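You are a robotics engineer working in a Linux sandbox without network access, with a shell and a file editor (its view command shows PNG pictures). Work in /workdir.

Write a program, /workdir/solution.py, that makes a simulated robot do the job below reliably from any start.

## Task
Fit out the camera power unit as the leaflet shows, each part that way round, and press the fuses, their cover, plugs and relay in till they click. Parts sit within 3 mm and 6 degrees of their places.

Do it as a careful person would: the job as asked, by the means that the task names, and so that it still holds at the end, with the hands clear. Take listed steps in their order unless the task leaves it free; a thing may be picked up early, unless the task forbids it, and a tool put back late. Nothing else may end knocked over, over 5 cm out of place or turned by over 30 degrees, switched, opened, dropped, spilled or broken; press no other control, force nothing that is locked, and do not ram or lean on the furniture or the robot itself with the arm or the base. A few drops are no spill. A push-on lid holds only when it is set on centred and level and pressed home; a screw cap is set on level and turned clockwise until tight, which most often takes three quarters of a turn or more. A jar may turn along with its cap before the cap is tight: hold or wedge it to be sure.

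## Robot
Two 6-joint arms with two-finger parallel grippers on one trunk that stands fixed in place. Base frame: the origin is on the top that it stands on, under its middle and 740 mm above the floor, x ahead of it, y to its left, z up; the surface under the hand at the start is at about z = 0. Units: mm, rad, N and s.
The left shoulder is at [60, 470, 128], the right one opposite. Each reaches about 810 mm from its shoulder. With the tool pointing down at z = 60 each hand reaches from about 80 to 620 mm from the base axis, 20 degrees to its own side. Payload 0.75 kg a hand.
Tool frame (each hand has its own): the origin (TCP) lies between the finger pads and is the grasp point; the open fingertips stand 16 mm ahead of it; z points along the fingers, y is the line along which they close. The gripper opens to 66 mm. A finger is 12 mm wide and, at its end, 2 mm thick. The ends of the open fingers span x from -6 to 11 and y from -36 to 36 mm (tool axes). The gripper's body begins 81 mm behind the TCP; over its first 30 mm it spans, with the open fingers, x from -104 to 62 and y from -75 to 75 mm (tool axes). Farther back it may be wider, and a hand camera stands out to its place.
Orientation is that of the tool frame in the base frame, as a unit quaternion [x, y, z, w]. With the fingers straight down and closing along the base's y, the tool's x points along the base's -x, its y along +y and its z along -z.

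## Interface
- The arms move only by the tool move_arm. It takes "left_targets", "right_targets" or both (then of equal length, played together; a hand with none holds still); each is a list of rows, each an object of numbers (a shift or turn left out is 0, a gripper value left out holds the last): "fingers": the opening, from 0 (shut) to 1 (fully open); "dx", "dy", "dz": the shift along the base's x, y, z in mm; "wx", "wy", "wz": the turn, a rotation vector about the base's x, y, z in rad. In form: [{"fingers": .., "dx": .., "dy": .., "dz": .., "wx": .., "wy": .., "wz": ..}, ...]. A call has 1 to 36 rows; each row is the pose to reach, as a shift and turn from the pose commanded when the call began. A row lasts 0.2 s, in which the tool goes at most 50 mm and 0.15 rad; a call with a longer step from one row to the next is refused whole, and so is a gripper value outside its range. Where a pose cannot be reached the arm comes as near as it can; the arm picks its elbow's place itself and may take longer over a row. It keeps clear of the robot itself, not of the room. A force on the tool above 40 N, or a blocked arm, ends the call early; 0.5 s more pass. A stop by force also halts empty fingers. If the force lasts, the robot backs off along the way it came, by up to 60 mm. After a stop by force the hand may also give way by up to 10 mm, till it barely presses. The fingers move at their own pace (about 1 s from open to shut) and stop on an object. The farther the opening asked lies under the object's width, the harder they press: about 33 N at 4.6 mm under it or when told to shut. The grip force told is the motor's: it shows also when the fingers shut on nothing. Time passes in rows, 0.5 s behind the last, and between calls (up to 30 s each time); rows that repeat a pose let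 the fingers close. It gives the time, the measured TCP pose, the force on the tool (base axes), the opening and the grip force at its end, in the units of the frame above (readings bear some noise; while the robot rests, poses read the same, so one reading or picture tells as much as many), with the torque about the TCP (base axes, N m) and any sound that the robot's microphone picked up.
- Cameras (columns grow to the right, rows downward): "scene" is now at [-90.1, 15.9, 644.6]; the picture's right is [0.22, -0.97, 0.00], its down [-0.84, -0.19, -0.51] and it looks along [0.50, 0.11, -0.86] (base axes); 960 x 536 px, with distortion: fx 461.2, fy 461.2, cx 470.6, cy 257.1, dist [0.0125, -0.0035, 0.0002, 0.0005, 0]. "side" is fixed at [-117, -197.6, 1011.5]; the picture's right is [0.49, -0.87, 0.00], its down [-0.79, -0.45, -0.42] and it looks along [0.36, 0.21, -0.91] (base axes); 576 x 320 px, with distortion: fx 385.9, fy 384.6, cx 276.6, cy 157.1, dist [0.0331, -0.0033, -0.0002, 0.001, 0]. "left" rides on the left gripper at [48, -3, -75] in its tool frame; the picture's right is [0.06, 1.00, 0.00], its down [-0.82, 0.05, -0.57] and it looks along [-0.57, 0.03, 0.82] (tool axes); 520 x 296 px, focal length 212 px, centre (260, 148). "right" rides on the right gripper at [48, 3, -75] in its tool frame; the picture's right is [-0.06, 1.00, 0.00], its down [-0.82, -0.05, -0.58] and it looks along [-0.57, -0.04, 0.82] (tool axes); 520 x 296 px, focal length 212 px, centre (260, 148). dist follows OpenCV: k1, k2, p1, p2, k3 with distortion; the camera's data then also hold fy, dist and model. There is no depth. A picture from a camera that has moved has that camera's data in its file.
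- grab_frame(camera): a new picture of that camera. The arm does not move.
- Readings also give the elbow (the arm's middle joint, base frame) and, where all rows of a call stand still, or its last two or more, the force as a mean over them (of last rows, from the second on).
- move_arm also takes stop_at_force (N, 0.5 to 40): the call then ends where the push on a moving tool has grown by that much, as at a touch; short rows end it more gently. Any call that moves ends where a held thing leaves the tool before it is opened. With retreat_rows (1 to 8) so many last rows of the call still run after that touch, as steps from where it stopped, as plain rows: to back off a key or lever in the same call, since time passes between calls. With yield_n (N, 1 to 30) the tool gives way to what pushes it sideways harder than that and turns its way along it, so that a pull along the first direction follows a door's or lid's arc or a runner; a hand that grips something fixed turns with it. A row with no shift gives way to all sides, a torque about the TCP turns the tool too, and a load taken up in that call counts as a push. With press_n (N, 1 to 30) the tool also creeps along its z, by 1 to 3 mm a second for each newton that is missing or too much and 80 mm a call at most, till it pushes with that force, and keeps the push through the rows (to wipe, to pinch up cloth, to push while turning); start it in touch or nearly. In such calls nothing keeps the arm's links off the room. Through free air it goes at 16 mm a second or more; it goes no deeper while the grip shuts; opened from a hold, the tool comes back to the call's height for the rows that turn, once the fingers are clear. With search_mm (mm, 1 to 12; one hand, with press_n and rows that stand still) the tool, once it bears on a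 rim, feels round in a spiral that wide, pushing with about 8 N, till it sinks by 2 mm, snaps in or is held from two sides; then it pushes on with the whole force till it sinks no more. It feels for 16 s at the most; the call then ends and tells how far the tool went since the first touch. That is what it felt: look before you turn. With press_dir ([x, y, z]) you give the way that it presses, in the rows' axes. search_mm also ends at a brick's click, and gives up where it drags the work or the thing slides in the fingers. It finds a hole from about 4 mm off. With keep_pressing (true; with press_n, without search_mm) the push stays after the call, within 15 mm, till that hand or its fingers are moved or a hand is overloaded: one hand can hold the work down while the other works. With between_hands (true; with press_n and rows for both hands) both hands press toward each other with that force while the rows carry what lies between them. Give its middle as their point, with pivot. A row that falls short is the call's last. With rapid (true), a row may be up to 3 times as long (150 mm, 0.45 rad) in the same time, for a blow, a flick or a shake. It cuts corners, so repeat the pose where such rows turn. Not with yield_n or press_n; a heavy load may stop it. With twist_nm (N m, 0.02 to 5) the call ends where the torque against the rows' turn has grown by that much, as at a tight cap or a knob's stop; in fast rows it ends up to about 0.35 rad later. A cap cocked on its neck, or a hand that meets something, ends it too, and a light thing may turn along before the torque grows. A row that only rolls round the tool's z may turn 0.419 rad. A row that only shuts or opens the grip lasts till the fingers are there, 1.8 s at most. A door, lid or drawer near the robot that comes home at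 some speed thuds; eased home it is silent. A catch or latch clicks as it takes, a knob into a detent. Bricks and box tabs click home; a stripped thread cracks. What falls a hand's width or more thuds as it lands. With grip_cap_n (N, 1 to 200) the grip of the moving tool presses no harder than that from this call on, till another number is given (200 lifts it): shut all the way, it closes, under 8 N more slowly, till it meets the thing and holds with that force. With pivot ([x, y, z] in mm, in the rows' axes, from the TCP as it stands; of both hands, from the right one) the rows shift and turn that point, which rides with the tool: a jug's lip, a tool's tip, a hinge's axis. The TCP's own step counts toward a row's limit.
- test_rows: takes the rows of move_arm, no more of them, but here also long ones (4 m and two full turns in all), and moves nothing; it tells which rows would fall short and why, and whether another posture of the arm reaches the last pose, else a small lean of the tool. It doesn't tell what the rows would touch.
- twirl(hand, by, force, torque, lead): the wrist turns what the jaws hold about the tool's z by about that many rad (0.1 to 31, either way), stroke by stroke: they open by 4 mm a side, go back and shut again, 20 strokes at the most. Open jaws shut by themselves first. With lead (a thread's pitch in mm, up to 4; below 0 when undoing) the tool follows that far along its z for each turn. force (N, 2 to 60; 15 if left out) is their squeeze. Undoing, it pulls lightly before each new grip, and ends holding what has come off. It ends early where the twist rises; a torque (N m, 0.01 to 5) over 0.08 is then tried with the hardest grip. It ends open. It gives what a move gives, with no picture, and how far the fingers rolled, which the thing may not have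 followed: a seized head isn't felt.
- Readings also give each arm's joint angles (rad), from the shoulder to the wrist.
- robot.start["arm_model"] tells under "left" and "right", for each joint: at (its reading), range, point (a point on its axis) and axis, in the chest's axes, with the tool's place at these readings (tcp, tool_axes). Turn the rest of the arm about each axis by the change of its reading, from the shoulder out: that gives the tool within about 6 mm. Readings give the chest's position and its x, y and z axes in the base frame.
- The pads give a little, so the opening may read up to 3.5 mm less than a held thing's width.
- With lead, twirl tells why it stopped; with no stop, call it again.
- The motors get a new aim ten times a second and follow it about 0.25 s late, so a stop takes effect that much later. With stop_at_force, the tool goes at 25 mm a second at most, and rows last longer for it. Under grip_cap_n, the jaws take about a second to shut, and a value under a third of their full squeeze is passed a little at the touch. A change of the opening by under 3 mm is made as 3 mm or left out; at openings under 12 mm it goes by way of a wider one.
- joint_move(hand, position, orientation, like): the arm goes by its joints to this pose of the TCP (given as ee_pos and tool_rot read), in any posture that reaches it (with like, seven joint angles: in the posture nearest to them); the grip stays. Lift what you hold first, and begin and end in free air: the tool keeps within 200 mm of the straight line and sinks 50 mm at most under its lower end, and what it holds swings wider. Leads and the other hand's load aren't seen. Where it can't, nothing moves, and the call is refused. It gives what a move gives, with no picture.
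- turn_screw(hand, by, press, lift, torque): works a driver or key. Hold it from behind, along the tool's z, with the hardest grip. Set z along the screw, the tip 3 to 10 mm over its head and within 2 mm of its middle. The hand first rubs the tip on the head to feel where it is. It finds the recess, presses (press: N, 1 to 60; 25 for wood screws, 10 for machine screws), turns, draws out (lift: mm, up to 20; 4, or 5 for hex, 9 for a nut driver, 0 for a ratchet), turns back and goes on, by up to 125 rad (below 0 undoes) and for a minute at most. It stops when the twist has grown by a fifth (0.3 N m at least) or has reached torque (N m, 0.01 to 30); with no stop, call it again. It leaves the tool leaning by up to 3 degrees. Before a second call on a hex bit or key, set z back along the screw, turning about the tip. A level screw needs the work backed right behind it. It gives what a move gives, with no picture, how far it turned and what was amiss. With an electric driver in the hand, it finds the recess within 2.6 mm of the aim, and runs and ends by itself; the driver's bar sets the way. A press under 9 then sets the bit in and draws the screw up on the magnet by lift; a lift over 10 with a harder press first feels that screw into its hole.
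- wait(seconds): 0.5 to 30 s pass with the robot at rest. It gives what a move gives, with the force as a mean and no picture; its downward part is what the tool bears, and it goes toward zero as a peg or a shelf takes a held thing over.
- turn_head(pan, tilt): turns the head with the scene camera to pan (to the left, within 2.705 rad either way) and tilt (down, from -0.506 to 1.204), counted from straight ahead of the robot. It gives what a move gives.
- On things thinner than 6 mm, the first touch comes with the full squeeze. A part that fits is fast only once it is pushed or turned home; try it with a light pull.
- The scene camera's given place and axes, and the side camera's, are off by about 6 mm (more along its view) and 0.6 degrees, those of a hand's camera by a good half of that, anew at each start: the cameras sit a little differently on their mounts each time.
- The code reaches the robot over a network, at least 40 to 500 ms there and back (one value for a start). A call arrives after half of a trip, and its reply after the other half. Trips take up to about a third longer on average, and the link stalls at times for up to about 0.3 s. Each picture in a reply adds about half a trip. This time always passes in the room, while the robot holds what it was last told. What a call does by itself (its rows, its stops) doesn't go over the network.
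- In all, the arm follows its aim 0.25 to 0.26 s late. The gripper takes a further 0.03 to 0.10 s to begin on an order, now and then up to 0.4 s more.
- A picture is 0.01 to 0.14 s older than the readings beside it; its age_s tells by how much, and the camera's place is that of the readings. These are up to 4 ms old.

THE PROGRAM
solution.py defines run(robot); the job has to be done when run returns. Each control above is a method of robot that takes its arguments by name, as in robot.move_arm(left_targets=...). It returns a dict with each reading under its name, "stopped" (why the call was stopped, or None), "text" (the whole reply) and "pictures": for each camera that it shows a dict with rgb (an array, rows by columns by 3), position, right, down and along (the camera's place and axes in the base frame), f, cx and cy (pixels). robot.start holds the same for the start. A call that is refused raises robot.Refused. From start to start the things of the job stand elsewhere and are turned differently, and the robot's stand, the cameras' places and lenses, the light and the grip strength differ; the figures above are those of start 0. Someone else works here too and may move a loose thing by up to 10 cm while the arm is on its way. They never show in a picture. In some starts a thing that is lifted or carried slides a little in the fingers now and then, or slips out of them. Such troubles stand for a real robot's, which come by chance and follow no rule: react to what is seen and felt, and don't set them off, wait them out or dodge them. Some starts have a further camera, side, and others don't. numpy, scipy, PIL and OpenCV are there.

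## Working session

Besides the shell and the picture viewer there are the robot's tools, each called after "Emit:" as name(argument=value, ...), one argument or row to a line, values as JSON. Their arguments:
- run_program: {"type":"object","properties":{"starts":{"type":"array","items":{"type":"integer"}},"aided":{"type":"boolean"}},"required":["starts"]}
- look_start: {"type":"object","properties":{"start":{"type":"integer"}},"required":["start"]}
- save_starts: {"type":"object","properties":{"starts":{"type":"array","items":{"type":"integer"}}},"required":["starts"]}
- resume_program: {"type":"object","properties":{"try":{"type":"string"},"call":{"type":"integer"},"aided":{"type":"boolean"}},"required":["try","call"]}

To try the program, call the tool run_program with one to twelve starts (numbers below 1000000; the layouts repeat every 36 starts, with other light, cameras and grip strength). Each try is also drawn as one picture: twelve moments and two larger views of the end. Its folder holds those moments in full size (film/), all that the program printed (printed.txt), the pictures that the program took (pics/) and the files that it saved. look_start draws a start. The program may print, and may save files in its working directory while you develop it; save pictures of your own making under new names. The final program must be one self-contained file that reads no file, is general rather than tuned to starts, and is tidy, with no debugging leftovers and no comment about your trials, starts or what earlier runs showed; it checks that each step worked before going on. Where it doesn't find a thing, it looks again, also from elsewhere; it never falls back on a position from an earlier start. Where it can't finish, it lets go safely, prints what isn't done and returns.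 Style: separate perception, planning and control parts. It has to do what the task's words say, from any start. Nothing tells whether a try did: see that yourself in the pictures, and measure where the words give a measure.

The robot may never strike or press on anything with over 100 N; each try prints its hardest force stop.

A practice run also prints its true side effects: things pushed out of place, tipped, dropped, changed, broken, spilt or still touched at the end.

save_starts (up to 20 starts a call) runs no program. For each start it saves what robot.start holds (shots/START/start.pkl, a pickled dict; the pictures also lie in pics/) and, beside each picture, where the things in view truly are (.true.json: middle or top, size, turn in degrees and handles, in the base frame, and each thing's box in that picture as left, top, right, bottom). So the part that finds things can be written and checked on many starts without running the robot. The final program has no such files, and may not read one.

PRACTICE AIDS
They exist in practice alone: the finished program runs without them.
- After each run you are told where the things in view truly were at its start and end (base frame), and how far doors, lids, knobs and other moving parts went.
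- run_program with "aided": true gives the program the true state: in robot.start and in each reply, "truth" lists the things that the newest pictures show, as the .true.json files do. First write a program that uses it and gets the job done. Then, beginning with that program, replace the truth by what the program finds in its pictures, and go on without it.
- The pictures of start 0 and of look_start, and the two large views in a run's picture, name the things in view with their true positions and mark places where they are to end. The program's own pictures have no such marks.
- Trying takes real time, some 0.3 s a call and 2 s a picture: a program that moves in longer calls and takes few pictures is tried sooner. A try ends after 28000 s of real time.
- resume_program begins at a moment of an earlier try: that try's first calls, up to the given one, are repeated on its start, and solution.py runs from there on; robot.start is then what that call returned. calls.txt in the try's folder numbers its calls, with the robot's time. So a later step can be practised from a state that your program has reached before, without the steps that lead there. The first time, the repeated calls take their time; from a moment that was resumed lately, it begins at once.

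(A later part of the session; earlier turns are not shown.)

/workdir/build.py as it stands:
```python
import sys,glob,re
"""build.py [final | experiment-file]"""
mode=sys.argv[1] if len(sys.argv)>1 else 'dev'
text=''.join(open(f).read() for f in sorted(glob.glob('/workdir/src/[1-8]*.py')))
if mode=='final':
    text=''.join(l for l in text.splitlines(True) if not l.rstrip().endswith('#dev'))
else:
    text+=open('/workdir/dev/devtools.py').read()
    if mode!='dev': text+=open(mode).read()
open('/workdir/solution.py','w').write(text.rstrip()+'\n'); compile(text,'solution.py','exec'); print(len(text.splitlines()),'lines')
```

```bash
cd /workdir; python3 build.py dev; wc -l solution.py src/*.py; ls runs | tail -30
```

```text
2682 lines
  2682 solution.py
    92 src/10_geometry.py
    98 src/20_kinematics.py
   245 src/30_shapes.py
   262 src/40_vision.py
    96 src/42_hand.py
   129 src/44_parts.py
   137 src/45_fallen.py
   236 src/46_survey.py
   134 src/48_scene.py
   203 src/50_planning.py
   267 src/52_grips.py
   274 src/60_control.py
   442 src/70_job.py
  5297 total
032_start32
032_start33
032_start34
032_start35
032_start5
032_start6
033_start30
033_start33
033_start39
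033_start40
033_start49
033_start56
033_start57
033_start59
033_start61
033_start62
033_start67
033_start71
034_start33
034_start67
034_start72
034_start73
034_start74
034_start77
034_start78
034_start79
034_start80
034_start81
034_start82
034_start83
```

```bash
cd /workdir; cat src/70_job.py
```

```text
# ======================================================================================
# The job
# ======================================================================================

ATTEMPTS = 8


class Job:
    """Takes the leaflet's steps in their order, and checks each before the next."""

    def __init__(self, robot):
        self.scene = Scene()
        self.cell = Cell(robot, self.scene)
        self.left, self.hold = self.cell.arms["left"], None

    def run(self):
        for parts in (self.scene.parts[:self.scene.parts.index(self.scene.cover)], self.scene.parts):
            for _ in range(3):
                if not all(part.done or self.attempt(self.fit, part) for part in parts):
                    return
                for part in self.scene.within_reach():
                    self.attempt(self.check, part)
                if all(part.done for part in parts):
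                    break
            else:
                return

    def attempt(self, step, *arguments):
        for earlier in range(ATTEMPTS):
            try:
                if earlier:
                    self.get_clear()
                    self.cell.survey()
                step(*arguments)
                return True
            except (Trouble, self.cell.robot.Refused) as trouble:
                trace("TROUBLE", trouble)  #dev
        return False

    def finish(self):
        self.get_clear()
        for side in self.cell.arms:
            self.attempt(self.cell.park, side)
        missing = [part.kind.name for part in self.scene.parts if not part.done]
        print("Not done: " + ", ".join(missing) if missing else "All parts are fitted.")

    def get_clear(self):
        """After trouble: lays down what is held, and takes the hands out of touch."""
        for _ in range(2):
            with suppress(Trouble, self.cell.robot.Refused):
                self.lay_aside()
        if self.hold is not None:
            part = self.hold.part
            part.pose, part.tumbled = self.hold.pose, True
            part.last_seen = part.centre
            part.seated = np.linalg.norm((part.centre - apply(self.scene.chassis.pose @ part.seat, part.shape.centre))[:2]) < 8
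            trace("  lost", part.centre, part.seated)  #dev
            self.let_go()
        for arm in self.cell.arms.values():
            if arm.pose[2, 3] < 70:
                arm.rise(70 - arm.pose[2, 3])

    def lay_aside(self):
        hold = self.hold
        if hold is not None and not self.hear(hold.part) and hold.arm.set_gap(0) and hold.arm.gap > 2:
            hold.part.tumbled |= hold.part.kind.thin or hold.loose
            hold.arm.rise(max(5.0, 45 - hold.pose[2, 3]))
            self.put(spare_place(self.cell.planners[hold.arm.side], hold.part, hold.origin, hold.tool, hold.grip.width))

    def fit(self, part):
        checkpoint("fit " + part.kind.name, self)  #dev
        if not part.seated:
            self.find(part)
            for _ in range(5):
                move = self.choose(part)
                if move is None:
                    break
                if isinstance(move, Shove):
                    self.shove(part, move)
                    continue
                self.pick(part, move)
                if move.place is None:
                    self.insert()
                    break
                self.put(move.place)
            else:
                raise Trouble("it can't be brought into a hold that fits")
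        self.secure(part)

    def check(self, part):
        checkpoint("check " + part.kind.name, self)  #dev
        if part.seated:
            self.secure(part)

    # Finding

    def find(self, part):
        """Gets a rough pose of the part: from the head, else by going over the table with the hands."""
        for pan in (0.1, 0.45, -0.25):
            self.cell.survey(pan)
            if self.scene.chassis.pose is not None:
                break
        else:
            raise Trouble("the chassis is not in sight")
        self.cell.calibrate("left")
        for place in self.hiding_places(part) if part.pose is None else ():
            side = "left" if place[1] > -80 else "right"
            self.cell.calibrate(side)
            try:
                picture = self.cell.view(side, place, 230)
            except Trouble:
                continue
            keep("search " + part.kind.name, picture)  #dev
            self.scene.seek(part, picture)
            if part.pose is not None:
                return self.scene.note_clutter()
        if part.pose is None:
            self.scene.missed.clear()
            part.tumbled = True
            raise Trouble("it is nowhere to be seen")

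    def hiding_places(self, part):
        places = [] if part.last_seen is None else [part.last_seen]
        places += [thing.centre for thing in self.scene.clutter if thing.shape.size.max() < 160]
        places += [thing.centre for thing in self.scene.stand()] + [self.scene.chassis.centre]
        rows = [(x, y, 0) for row, y in enumerate(range(540, -400, -170)) for x in (110, 280, 450)[::(-1) ** row]]
        return [np.r_[place[:2], 10.0] for place in places + rows]

    def choose(self, part):
        """Measures the part with the hand that is to take it, and plans that move; None if it turns out to be in its seat."""
        side = "left" if part.centre[1] > -40 or any(self.handling(part).picks("left")) else "right"
        self.locate(side, part)
        for seat in seats_of(part, np.eye(4)):
            off = step_between(self.scene.chassis.pose @ seat, part.pose)
            if np.linalg.norm(off[:2]) < 2.5 and off[2] < part.kind.rim - 2 and np.linalg.norm(off[3:]) < 10 * DEG:
                part.seat, part.seated = seat, True
                return None
        move = self.handling(part).next_move(["left", "right"])
        if move is not None and move.side != side:
            self.locate(move.side, part)
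            move = self.handling(part).next_move([move.side])
        if move is None or len(part.failed_picks) > 1:
            move = self.handling(part).best_shove() or move
        if move is None:
            raise Trouble("there is no way to take it")
        return move

    def handling(self, part):
        return Handling(self.cell.planners, part, self.scene.chassis.pose)

    def locate(self, side, part):
        """Measures a part's pose from two sides, and from a third where it has tumbled or doesn't show clearly."""
        self.cell.calibrate(side)
        kind, pictures, pose, clear = part.kind, [], None, False
        while len(pictures) < 3 and not clear:
            pictures.append(self.cell.view(side, part.centre, 145 if kind.small else 205, pictures, [part]))
            if len(pictures) > 1 and not part.tumbled:
                pose, clear = recognise(pictures, part)
        if pose is None:
            pose = recognise_fallen(pictures, part, self.scene.backdrop(part))
            part.tumbled |= pose is not None
        for picture in pictures: keep("look " + kind.name, picture, [(kind.name, part.pose if pose is None else pose)])  #dev
        if pose is None:
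            self.scene.missed.append((kind, part.centre))
            part.tumbled |= sum(other is kind for other, _ in self.scene.missed) > 1
            raise Trouble("it is not where it seemed to be")
        if kind.hollow and pose[:3, 2] @ part.laid[:3, 2] < 0:
            pose = pose @ half_turn(part.shape, 0)
        part.pose, part.last_seen = pose, apply(pose, part.shape.centre)
        if part.tumbled and part.doubt:
            self.scene.note_clutter()
        part.doubt = 0.0
        self.scene.sight_neighbours(pictures, part)

    # Taking and laying down

    def pick(self, part, move):
        arm, grip, shape = self.cell.arms[move.side], move.grip, part.kind.fine
        trace("pick", part.kind.name, move.side, "cost", move.cost, "gap", move.gap, "depth", grip.depth, "width", grip.width, (part.pose @ grip.pose)[:3, 2], "staged" if move.place is not None else "")  #dev
        away = part.pose[:3, :3] @ upward(part.pose)
        part.failed_picks.append(part.pose @ grip.pose)
        self.cell.travel(move.side, shift(*(grip.depth + 14) * away) @ part.pose @ grip.pose, move.gap)
        picture = arm.look()
        fit = fit_closely(picture, shape, part.pose, [1.5, 1.5, 0.3], 0.015, picture.pose[:3, :3])
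        trace("  above", fit.share, step_between(part.pose, fit.pose) * D, "ev", evidence(picture, shape, fit.pose))  #dev
        keep("above " + part.kind.name, picture, [(part.kind.name, fit.pose)])  #dev
        if evidence(picture, shape, fit.pose) < (0.18 if part.tumbled else 0.3):
            raise Trouble("it is no longer there")
        part.pose, goal = fit.pose, fit.pose @ grip.pose
        for height in (grip.depth + 3, 2.5, -0.7, -1.2, -2.0):
            if not arm.move(shift(*height * away) @ goal, 6, free=height > 0):
                raise Trouble("the hand met something on its way down")
            short = step_between(goal, arm.pose)[:3] @ away
            if (height < 0 and short < 0.2 * grip.depth) or short > max(height + 3.5, 0.7 * grip.depth):
                break
        off = step_between(np.eye(4), inverse(goal) @ arm.pose)
        trace("  down", height, step_between(goal, arm.pose) * D, arm.force)  #dev
        if short > 0.7 * grip.depth:
            raise Trouble("the fingers do not get down beside it")
        grasp = grip.pose @ shift(off[0], 0, off[2]) @ turn(1, off[4])
        self.hold = hold = Hold(arm, part, grip, part.pose, grasp, grasp)
        arm.set_gap(0)
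        trace("  shut", arm.gap, step_between(goal, arm.pose) * D)  #dev
        if not hold.firm():
            self.let_go()
            raise Trouble("the fingers did not shut on it as they should")
        part.failed_picks.clear()
        arm.move(shift(z=22) @ goal, 6)
        self.hear(part)
        part.seated = part.clicked = False
        self.regard(1.0)
        hold.grasp = hold.tool

    def shove(self, part, shove):
        """Pushes the part along, for as far as it goes lightly."""
        self.cell.calibrate(shove.side)
        arm, start, way = self.cell.arms[shove.side], shove.start, unit(shove.step)
        lift = apply(part.pose, part.shape.corners)[:, 2].max() - apply(start, TIP)[2] + 12
        trace("shove", part.kind.name, shove.side, shove.step, "cost", shove.cost, start[:3, 2])  #dev
        self.cell.travel(shove.side, shift(z=lift) @ start, 0.0)
        part.failed_picks.clear()
        drags = []
        for step in [(0, 0, lift - 9), (0, 0, 2), *np.linspace(0, shove.step, int(np.linalg.norm(shove.step) / 12) + 2)]:
            went = arm.move(shift(*step) @ start, 5, free=step[2] > 0)
            drags += [-arm.force @ way] * bool(step @ way > 0)
            trace("  shoved", step, step_between(shift(*step) @ start, arm.pose) * D, arm.force)  #dev
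            if not went or np.linalg.norm((shift(*step) @ start - arm.pose)[:3, 3]) > 6 or (drags and drags[-1] > drags[0] + 6):
                break
        part.pose = shift(*way * max(0.0, (arm.pose - start)[:3, 3] @ way - SHOVE_START)) @ part.pose
        part.last_seen, part.tumbled = part.centre, True
        arm.move(shift(*-SHOVE_START * way) @ arm.pose, 5, free=False)
        arm.rise(lift + 10, 6)

    def regard(self, doubt):
        """Looks at the held part and notes how it sits in the fingers; gives the picture."""
        hold = self.hold
        if not hold.firm():
            raise Trouble("it has slipped out")
        picture = hold.arm.look(hold.grip.width + 2.5)
        downs = np.unique([[0, 0, -1], (-hold.pose[:3, :3] @ hold.origin[2, :3]).round(1)], axis=0)
        slides = [down * length for down in downs for length in np.arange(3, hold.grip.depth + 5, 2.5)]
        score, hold.part.pose = fit_held(picture, hold.arm.pose, hold.part.kind.fine, hold.grasp, doubt, slides)
        hold.tool = inverse(hold.part.pose) @ hold.arm.pose
        slid = np.linalg.norm(apply(inverse(hold.tool) - inverse(hold.grasp), hold.part.shape.centre)) > 3.5
        hold.loose |= score < (0.25 if not slid else 1.0 if hold.part.kind.small else 0.45)
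        trace("  held", hold.arm.gap, "SLID" if slid else "LOOSE" if hold.loose else "", step_between(inverse(hold.grasp), inverse(hold.tool)) * D, "ev", score)  #dev
        keep("held " + hold.part.kind.name, picture, [(hold.part.kind.name, hold.part.pose)], tool=hold.arm.pose, gap=hold.arm.gap, grasp=hold.grasp, doubt=doubt, chassis=self.scene.chassis.pose)  #dev
        if slid:
            hold.grasp = hold.tool
        return picture

    def put(self, place):
        hold = self.hold
        self.cell.travel(hold.arm.side, shift(z=14) @ place @ hold.tool, None, hold)
        self.regard(0.7)
        for height in (3, -0.7):
            hold.arm.move(shift(z=height) @ place @ hold.tool, 5, free=height > 0)
        hold.part.pose = hold.part.laid = place
        hold.part.last_seen = hold.part.centre
        self.let_go()

    def let_go(self):
        hold, self.hold = self.hold, None
        top = apply(hold.pose, hold.part.shape.corners)[:, 2].max()
        hold.arm.set_gap(min(FULL_GAP, max(hold.arm.gap, hold.grip.width) + 9))
        hold.arm.rise(max(0.0, top - apply(hold.arm.pose, TIP_CORNERS)[:, 2].min()) + 18, 6)

    # Fitting

    def insert(self):
        """Sets the held part into its seat, and lets it go once it is caught there."""
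        hold, arm, chassis = self.hold, self.left, self.scene.chassis
        part, kind = hold.part, hold.part.kind
        way = best_seat(self.cell.planners["left"], part, chassis.pose, hold.tool, hold.grip.width)[0]
        if way is None:
            raise Trouble("held like this, it does not go into its seat")
        part.seat = seats_of(part, np.eye(4))[way]

        def goal(height):
            return shift(z=height) @ chassis.pose @ part.seat @ hold.tool

        def aim_anew():
            if not self.scene.sight_chassis(self.regard(0.5)):
                raise Trouble("the chassis is not where it was")
            trace("  off seat", off() * D, arm.force, truth_note(self, part))  #dev

        def off():
            return step_between(goal(0), arm.pose)

        def caught():
            over = np.linalg.norm(off()[:2]) < (3 if kind.thin else 6)
            return off()[2] < kind.rim if self.hear(part) else -6 < off()[2] < kind.catch and over

        def hover(height):
            if not arm.move(goal(kind.rim + height), 4) or off()[2] > kind.rim + height + 6:
                blocked()

        def blocked():
            if kind.hollow and part.tumbled:
                hold.take_as_upside_down()
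            raise Trouble("something is in its way")

        def lower():
            for height in (3, 2, 1, 0.5):
                hover(height)
                if np.linalg.norm(off()[:2]) < 0.6 or off()[2] > kind.rim + height + 3:
                    break
            trace("  lined up", height, off() * D)  #dev
            for height in np.arange(kind.rim - 2, kind.entry - (0.5 if kind.thin else 3), -2.5):
                if not arm.move(goal(height), 3, free=False) or off()[2] > height + 3.5:
                    break
            trace("  lowered", height, off() * D, arm.force)  #dev
            if kind.hollow and off()[2] > kind.rim + 6:
                blocked()
            if not kind.thin and not caught() and off()[2] < kind.rim + 4:
                arm.feel_in(10 if kind.clicks else 6)
            if kind.clicks and not self.hear(part) and off()[2] < kind.rim - 1.5:
                self.bear_down(part, goal(0), 16, -1 if kind.thin else -3, 1.6 if kind.thin else 4.0)

        self.cell.travel("left", goal(kind.rim + 14), None, hold)
        checkpoint("insert " + kind.name, self)  #dev
        for step in (lambda: hover(6), lower, lambda: arm.rise(kind.rim + 12 - off()[2], 4)) * 4:
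            aim_anew()
            if caught():
                arm.push(arm.pose, 3)
                part.seated = True
                return self.let_go()
            if hold.loose:
                raise Trouble("it has moved in the fingers")
            step()
        raise Trouble("it does not find its way into its seat")

    def hear(self, part):
        """Whether the part at hand has clicked in. After a pop no part is trusted to be fast."""
        while self.left.sounds:
            sound = self.left.sounds.pop(0)
            for other in self.scene.within_reach() if sound == "pop" else ():
                other.clicked = False
            part.clicked |= sound == "snap"
        return part.clicked

    def bear_down(self, part, goal, most, lowest, aside):
        """Pushes harder and harder, up to this force, till the part clicks or the tool gets this far under or off its goal."""
        arm, clicked, lean = self.left, self.hear(part), np.zeros(2)
        off = step_between(goal, arm.pose)
        for force in range(6, most + 1, 5):
            going = arm.push(shift(*lean, max(0.0, off[2])) @ goal, force)
            off = step_between(goal, arm.pose)
            trace("  push", force, off * D, arm.force, lean)  #dev
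            astray = off[2] < lowest or (force > 6 and np.linalg.norm(off[:2]) > aside)
            if astray or not going or np.linalg.norm(arm.force) > 32 or self.hear(part) > clicked:
                break
            lean = np.clip(lean - 0.5 * off[:2], -3, 3)

    def inspect(self, part):
        """Measures a part in the chassis; gives its step from its seat, or None if it doesn't show there."""
        picture = self.left.look()
        if not self.scene.sight_chassis(picture):
            raise Trouble("the chassis is not where it was")
        seat, shape = self.scene.chassis.pose @ part.seat, part.kind.fine
        picture = picture.without([other for other in self.scene.within_reach() if hides(other, part, picture)])
        poses = [fit_closely(picture, shape, shift(z=height) @ seat, [1, 1, 3], 0.03).pose for height in (0, 3, 6, 9)]
        scores = [evidence(picture, shape, pose) for pose in poses]
        part.pose = poses[int(np.argmax(scores))]
        if part.kind.thin and not self.hear(part):
            part.pose = fit_rocked(picture, shape, seat, part.pose)
        trace("  inspect", part.kind.name, step_between(seat, part.pose) * D, "ev", (100 * np.array(scores)).astype(int), truth_note(self, part))  #dev
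        keep("inspect " + part.kind.name, picture, [(part.kind.name, part.pose), ("chassis", self.scene.chassis.pose)])  #dev
        trusted = self.hear(part) or (clearness(picture, shape, part.pose) > 0.7 if part.kind.small else marks_show(picture, shape, part.pose))
        return step_between(seat, part.pose) if trusted and evidence(picture, shape, part.pose) > 0.35 else None

    def secure(self, part):
        """Checks a part that was let go in its seat, and presses it till it is fast; takes it out again if it won't be.

        Its height is taken from a picture and, after a press, from where the fingertips met it.
        """
        seat, kind, felt = self.scene.chassis.pose @ part.seat, part.kind, np.inf
        tool, gap = pressing_tool(self.cell.planners["left"], part, seat, self.left.q)
        self.cell.travel("left", shift(z=26 if kind.clicks else 45) @ seat @ tool, FULL_GAP)
        for presses in range(4):
            off, clicked = self.inspect(part), self.hear(part)
            if sum((off is not None, clicked, -3.5 < felt < 1.0)) <= (felt < -3.5):
                part.seated = part.clicked = part.done = False
                part.tumbled, part.last_seen = True, part.centre
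                raise Trouble("it is not in its seat")
            low, off = off is not None and off[2] < 2.8, np.zeros(6) if off is None else off
            tilt = 0.0 if clicked else np.linalg.norm(off[3:5])
            if not kind.clicks:
                home, forces = low or felt < 2.5, (6,)
            elif clicked:
                home, forces = felt < 1.8 or (low and (presses or part.done)), (11, 11, 26)
            else:
                home, forces = presses > 1 and felt < 1.0 and np.linalg.norm(off[:2]) < 2 and tilt < 5 * DEG, (26, 26)
            if home:
                part.clicked, part.done = kind.clicks, True
                return
            if tilt > 11 * DEG or presses >= len(forces):
                break
            felt = self.press(part, tool, gap, max(0.0, off[2]), forces[presses])
        part.done = False
        self.refit(part)

    def press(self, part, tool, gap, above, force):
        """Presses on a part's top with the fingertips; gives how far above its seat they found it."""
        arm, goal, before = self.left, self.scene.chassis.pose @ part.seat @ tool, self.left.pose[2, 3]
        arm.move(shift(z=above + 12) @ goal, 6)
        arm.set_gap(gap)
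        for height in (above + 6, above + 2, above):
            arm.move(shift(z=height) @ goal, 4, free=height > above)
        self.bear_down(part, goal, force, -4, 4.0)
        felt = step_between(goal, arm.pose)[2]
        arm.rise(before - arm.pose[2, 3], 6)
        arm.set_gap(FULL_GAP)
        return felt

    def refit(self, part):
        """Lifts a part that sits badly, and sets it in once more."""
        move = self.handling(part).fitting_move()
        if move is not None:
            self.pick(part, move)
            self.insert()
        raise Trouble("it did not sit right")


def hides(other, part, picture):
    """Whether one part stands between the camera and another."""
    eye = picture.pose[:3, 3]
    rays = (apply(part.pose, part.shape.corners) - eye) @ other.pose[:3, :3]
    return other is not part and (other.shape.cast(apply(inverse(other.pose), eye), rays)[0] < 1).any()


def run(robot):
    robot = Counted(robot)  #dev
    job = Job(robot)
    job = resumed(job)  #dev
    try:
        job.run()
    finally:
        job.finish()
        judge(robot)  #dev
```

```bash
cd /workdir; cat src/52_grips.py; cat build.py; ls runs/034_start83/keep | head -80
```

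```text
@dataclass(eq=False)
class Grip:
    """A way to hold a part: the tool's pose in the part's frame, and the width between the pads.

    A steeply leaning grip lets the hand turn the part by a right angle; `up` is the part's axis that can then point up.
    """
    pose: np.ndarray
    width: float
    depth: float
    cost: float
    up: tuple


def turns_to_stand(kind, up):
    """How often a part that lies this way up must be turned to stand upright."""
    if up[2]:
        return 0 if up[2] > 0 else 2
    return 1 if kind.shape.size[1 if up[0] else 0] < WIDEST else 2


def leaning_tool(tilt, forward, level):
    """The tool over the origin, leaning about y, with the lower corner of its fingertips at this level."""
    tool = turn(1, tilt * DEG) @ DOWN
    corners = apply(tool, TIP_CORNERS)
    lowest = corners[corners[:, 2].argmin()]
    return shift(forward - (lowest[0] if tilt < -40 else corners[:, 0].mean()), 0, level - lowest[2]) @ tool


def grips_on(kind, up):
    """The ways to hold a part that lies this way up, the cheapest first."""
    low, high = kind.shape.low[0], kind.shape.high[0]
    centre = (low + high) / 2 if kind.small else kind.shape.centre
    grips = []
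    for across in (axis for axis in range(3) if not up[axis] and kind.shape.size[axis] < WIDEST):
        width = kind.shape.size[across]
        for closing in (np.eye(3)[across], -np.eye(3)[across]):
            along = np.cross(closing, up)
            length, height = abs(along) @ (high - low), np.abs(up) @ (high - low)
            frame = make_pose(np.where(closing, kind.shape.centre, centre), np.c_[along, closing, up])
            full = min(kind.grip_depth, height - 0.3)
            for share, cost in ((1.0, 0.0), (0.65, 2.0)):
                depth, cost = share * full, cost + (0.0 if across == 1 else 1.0 if across == 0 else 2.0 + 20 / height)
                for tilt, aside in product((0, -15, 15, -30, 30, 40), (0, -45, 45) if length > 120 else (0,)):
                    tool = leaning_tool(tilt, aside - 0.5 * depth * np.tan(tilt * DEG), height / 2 - depth)
                    grips.append(Grip(frame @ tool, width, depth, cost + abs(tilt) / 25 + abs(aside) / 10, up))
                depth, inset = (depth, 0.2 * full) if kind.small else (share * min(height / 2 + 8, 45), min(length / 2, 45))
                for tilt in (-50, -44) if turns_to_stand(kind, -along) < turns_to_stand(kind, up) else ():
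                    tool = leaning_tool(tilt, inset - length / 2, height / 2 - depth)
                    grips.append(Grip(frame @ tool, width, depth, cost + 0.1 * (tilt + 50), tuple(-along)))
    return sorted(grips, key=lambda grip: grip.cost)


def opening_for(planner, part, pose, grip):
    """The widest useful opening with which the hand comes down over the part unhindered, and its clearance."""
    tool, away = pose @ grip.pose, pose[:3, :3] @ upward(pose)
    best = (-np.inf, 0.0)
    for slack in (7.0, 4.0, 2.5):
        gap = min(grip.width + 2 * slack, FULL_GAP)
        room = planner.room_at([tool, shift(*(grip.depth + 8) * away) @ tool], gap, [part])
        best = max(best, (min(room, 1.5), gap))
        if room > 1.5 or room < -6:
            break
    return best[::-1]


def seats_of(part, chassis):
    return [chassis @ part.seat @ turn(2, 2 * np.pi * way / part.kind.ways_round) for way in range(part.kind.ways_round)]


def best_seat(planner, part, chassis, held, width):
    """Which way round a part held like this goes into its seat best, and the cost of that.

    A thin part is rocked where the arm gives way across it under the push.
    """
    options = []
    for way, seat in enumerate(seats_of(part, chassis)):
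        tool = seat @ held
        poses = [shift(z=height) @ tool for height in (part.kind.entry, part.kind.rim + 20)]
        room = planner.room_at(poses, min(width + 8, FULL_GAP), [part])
        if room > -0.5:
            q = planner.posture(poses[0])
            slopes = planner.kinematics.push_slopes(q, TIP)
            give = abs(seat[:3, 0] @ slopes @ (slopes[2] / STIFFNESS)) / 1000
            options.append((strain(q) + max(0, 1 - room / 2) + 7 * give * part.kind.thin, way))
    return min(options, default=(np.inf, None))[::-1]


def free_spots(things, part, chassis):
    """Places on the table with room round them; the roomy ones near the chassis and between the arms come first."""
    spots = np.mgrid[120:441:20, -220:421:20, 5:6].reshape(3, -1).T.astype(float)
    room = clearances(things, spots, np.full(len(spots), np.linalg.norm(part.shape.size) / 2 + 18))
    costs = np.linalg.norm(spots - (chassis[:3, 3] + [-60, -90, 0]), axis=1) - 6 * room
    return spots[room > 0][np.argsort(costs[room > 0])] * [1, 1, 0]


def places_at(spot, shape, up):
    flat = laid(shape, up)
    return [shift(*spot) @ turn(2, yaw * DEG) @ flat for yaw in range(0, 360, 30)]


def spare_place(planner, part, origin, held, width):
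    """Where to lay a held part down again, the same side up as at its origin."""
    for spot in free_spots(planner.scene.things([part]), part, planner.scene.chassis.pose):
        places = places_at(spot, part.shape, upward(origin))
        for place in sorted(places, key=lambda place: strain(planner.posture(place @ held)))[:3]:
            if planner.room_at([shift(z=4) @ place @ held], min(width + 12, FULL_GAP), [part]) > 3:
                return place
    return origin


@dataclass
class Move:
    """One handling of a part: into its seat, or, where it has a place, onto the table."""
    side: str
    grip: Grip
    gap: float
    cost: float
    place: np.ndarray = None


SHOVE_START = 4.0


@dataclass
class Shove:
    """A push along the table with the shut fingers, from a pose of the tool by a step."""
    side: str
    start: np.ndarray
    step: np.ndarray
    cost: float


class Handling:
    """Plans the next move of one part. The left hand fits; either hand may first lay the part down where that is easy."""

    def __init__(self, planners, part, chassis):
        self.planners, self.part, self.chassis = planners, part, chassis
        self.known_prospects = {}

    def pick(self, side, pose, grip):
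        """The move that begins with this grip on the part at this pose, or None."""
        planner = self.planners[side]
        q = planner.posture(pose @ grip.pose)
        gap, room = (0.0, -np.inf) if q is None else opening_for(planner, self.part, pose, grip)
        if room < -2.5:
            return None
        failures = sum(np.linalg.norm(step_between(tool, pose @ grip.pose) * [1, 1, 1, 60, 60, 60]) < 12 for tool in self.part.failed_picks)
        return Move(side, grip, gap, grip.cost + strain(q) + 2 * (1.5 - room) + max(0, 14 + grip.width - gap) / 8 + 3 * failures)

    def picks(self, side, step=(0, 0, 0)):
        """The hand's possible moves on the part, where it lies or this step away."""
        pose = shift(*step) @ self.part.pose
        return filter(None, (self.pick(side, pose, grip) for grip in grips_on(self.part.kind, upward(pose))))

    def fits(self, grip, up):
        """Whether a grip leads into the seat; a large part must be seen standing first."""
        return grip.up[2] > 0 and (self.part.kind.small or up[2] > 0)

    def prospects(self, up):
        """The left hand's grips on the part when it lies this way up, each with the cost of what must follow."""
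        def afterwards(grip):
            turns = turns_to_stand(self.part.kind, grip.up)
            seat = best_seat(self.planners["left"], self.part, self.chassis, grip.pose, grip.width) if self.fits(grip, up) else None
            return seat[1] if seat and seat[0] is not None else 8 + 6 * turns + 6 * (grip.up == up)

        if up not in self.known_prospects:
            prospects = [(afterwards(grip), grip) for grip in grips_on(self.part.kind, up)]
            self.known_prospects[up] = sorted(prospects, key=lambda prospect: prospect[0] + prospect[1].cost)
        return self.known_prospects[up]

    def onward(self, pose, most=np.inf, dearest_sequel=np.inf):
        """The left hand's cheapest move from a pose, with all that must follow counted in; None if it costs over `most`."""
        best = None
        for afterwards, grip in self.prospects(upward(pose)):
            if afterwards + grip.cost >= most:
                break
            move = self.pick("left", pose, grip) if afterwards < dearest_sequel else None
            if move is not None and move.cost + afterwards < most:
                best, move.cost = move, move.cost + afterwards
                most = move.cost
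        return best

    def fitting_move(self):
        return self.onward(self.part.pose, dearest_sequel=8)

    def staging_move(self, sides, most):
        """A move that lays the part down elsewhere or another way up, and costs less than `most` with all that follows."""
        part, options, best = self.part, [], None
        for move in (move for side in sides for move in self.picks(side) if move.grip.cost < 8):
            for up in {upward(part.pose), move.grip.up} - ({(0, 0, 1)} if part.kind.thin else set()):
                afterwards, grip = self.prospects(up)[0]
                cost = move.cost + (part.kind.small and up != upward(part.pose))
                options.append((cost + afterwards + grip.cost, cost, move, up))
        options = sorted(options, key=lambda option: option[0])[:8]
        for rank, spot in enumerate(free_spots(self.planners["left"].scene.things([part]), part, self.chassis)):
            for least, cost, move, up in options:
                planner = self.planners[move.side]
                for place in places_at(spot, part.shape, up) if least < most else ():
                    here = cost + strain(planner.posture(place @ move.grip.pose)) + 0.01 * rank
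                    onward = self.onward(place, most - here) if here < most else None
                    if onward is not None and opening_for(planner, part, place, move.grip)[1] >= 1.5:
                        best = Move(move.side, move.grip, move.gap, here + onward.cost, place)
                        most = best.cost
            if not options or most - options[0][0] < 1.0 + 0.05 * rank:
                break
        return best

    def next_move(self, sides):
        """The part's next handling by one of these hands: straight into its seat if that is easy, else by way of the table."""
        direct = self.fitting_move() if "left" in sides else None
        if direct is not None and direct.cost < 2.5:
            return direct
        return self.staging_move(sides, np.inf if direct is None else direct.cost - 1.2) or direct

    def shoves(self, yaw, length):
        """The ways to push the part so far in this direction, low enough not to tip it, and best with a finger's broad side."""
        part, frame = self.part, shift(*self.part.centre[:2]) @ turn(2, yaw)
        corners = apply(inverse(frame) @ part.pose, part.shape.corners)
        (back, _, bottom), (long, _, high) = corners.min(0), np.ptp(corners, axis=0)
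        level, step = max(0, bottom) + min(0.45 * high, 0.25 * long), frame[:3, 0] * (length + SHOVE_START)
        for (side, planner), tilt, roll in product(self.planners.items(), (-25, -40, 0), range(4)):
            tool = turn(1, tilt * DEG) @ DOWN @ turn(2, roll * np.pi / 2) @ shift(*-TIP)
            tips = apply(tool, TIP_CORNERS)
            start = frame @ shift(back - SHOVE_START - 2 - tips[:, 0].max(), 0, level - tips[:, 2].min()) @ tool
            way = [shift(*step * share) @ start for share in np.linspace(0, 1, length // 10 + 2)]
            room = planner.room_at([shift(z=high) @ start, start], 0.0)
            room = min(room, planner.room_at(way, 0.0, [part])) if room > -1 else room
            if room > -1:
                yield Shove(side, start, step, strain(planner.posture(start)) + max(0, 2 - room) + 1.5 * (roll % 2 == 0))

    def best_shove(self):
        """The push that most easily brings a part that can't be taken to where it can; None if there is none."""
        part, options, best = self.part, [], None
        things, body = self.planners["left"].scene.things([part]), load_balls(part.shape, inverse(shift(z=2) @ part.pose))
        own = heading(max(part.pose[:2, :3].T, key=np.linalg.norm))
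        yaws = [(own + turns * 30 * DEG, turns % 3 > 0) for turns in range(12)]
        for yaw, askew in yaws + [(heading(self.chassis[:3, 0]) + turns * np.pi / 2, True) for turns in range(4)]:
            way = turn(2, yaw)[:3, 0]
            rooms = np.array([clearances(things, body[:, :3] + way * gone, body[:, 3]) for gone in range(0, 131, 2)])
            for length in (15, 30, 50, 75, 100, 130):
                if np.all(rooms[:length // 2 + 1] > np.minimum(rooms[0], 0.5) - 1.5):
                    moves = (move for side in self.planners for move in islice(self.picks(side, way * length), 6))
                    onward = min((move.cost for move in moves), default=12.0)
                    options.append((onward + length / 40 + askew, yaw, length))
                    if onward < 2:
                        break
        for cost, yaw, length in sorted(options):
            for shove in self.shoves(yaw, length) if best is None or cost < best.cost else ():
                shove.cost += cost
                best = shove if best is None or shove.cost < best.cost else best
        return best


def pressing_tool(planner, part, seat, q):
    """The tool's pose in the part's frame, and its opening, with both fingertips side by side on the part's top."""
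    lengthwise = turn(2, 0.0 if part.shape.size[1] >= part.shape.size[0] else np.pi / 2)
    gap = min(0.45 * part.shape.size[:2].max(), 50.0)

    def cost(tool):
        joints = planner.posture(seat @ tool)
        if joints is None:
            return np.inf
        return strain(joints) + 0.2 * abs(joints - q).max() + max(0, 3 - planner.room_at([seat @ tool], gap, [part]))

    return min((shift(z=part.shape.size[2]) @ lengthwise @ turn(2, yaw) @ DOWN @ shift(*-TIP) for yaw in (0, np.pi)), key=cost), gap
import sys,glob,re
"""build.py [final | experiment-file]"""
mode=sys.argv[1] if len(sys.argv)>1 else 'dev'
text=''.join(open(f).read() for f in sorted(glob.glob('/workdir/src/[1-8]*.py')))
if mode=='final':
    text=''.join(l for l in text.splitlines(True) if not l.rstrip().endswith('#dev'))
else:
    text+=open('/workdir/dev/devtools.py').read()
    if mode!='dev': text+=open(mode).read()
open('/workdir/solution.py','w').write(text.rstrip()+'\n'); compile(text,'solution.py','exec'); print(len(text.splitlines()),'lines')
001_survey.pkl
002_survey.pkl
003_look_supply.pkl
004_look_supply.pkl
005_above_supply.pkl
006_held_supply.pkl
007_held_supply.pkl
008_held_supply.pkl
009_held_supply.pkl
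010_inspect_supply.pkl
011_survey.pkl
012_look_battery.pkl
013_look_battery.pkl
014_above_battery.pkl
015_held_battery.pkl
016_held_battery.pkl
017_held_battery.pkl
018_held_battery.pkl
019_inspect_battery.pkl
020_survey.pkl
021_look_purple_fuse.pkl
022_look_purple_fuse.pkl
023_above_purple_fuse.pkl
024_held_purple_fuse.pkl
025_held_purple_fuse.pkl
026_look_purple_fuse.pkl
027_look_purple_fuse.pkl
028_above_purple_fuse.pkl
029_held_purple_fuse.pkl
030_held_purple_fuse.pkl
031_held_purple_fuse.pkl
032_held_purple_fuse.pkl
033_inspect_purple_fuse.pkl
034_inspect_purple_fuse.pkl
035_survey.pkl
036_look_pink_fuse.pkl
037_look_pink_fuse.pkl
038_above_pink_fuse.pkl
039_held_pink_fuse.pkl
040_held_pink_fuse.pkl
041_look_pink_fuse.pkl
042_look_pink_fuse.pkl
043_above_pink_fuse.pkl
044_held_pink_fuse.pkl
045_survey.pkl
046_survey.pkl
047_look_pink_fuse.pkl
048_look_pink_fuse.pkl
049_look_pink_fuse.pkl
050_above_pink_fuse.pkl
051_survey.pkl
052_survey.pkl
053_look_pink_fuse.pkl
054_look_pink_fuse.pkl
055_look_pink_fuse.pkl
056_above_pink_fuse.pkl
057_survey.pkl
058_survey.pkl
059_look_pink_fuse.pkl
060_look_pink_fuse.pkl
061_look_pink_fuse.pkl
062_look_pink_fuse.pkl
063_look_pink_fuse.pkl
064_look_pink_fuse.pkl
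065_above_pink_fuse.pkl
066_survey.pkl
067_survey.pkl
068_look_pink_fuse.pkl
069_look_pink_fuse.pkl
070_look_pink_fuse.pkl
071_above_pink_fuse.pkl
072_survey.pkl
073_survey.pkl
074_look_pink_fuse.pkl
075_look_pink_fuse.pkl
076_look_pink_fuse.pkl
077_look_pink_fuse.pkl
078_look_pink_fuse.pkl
079_look_pink_fuse.pkl
080_above_pink_fuse.pkl
```

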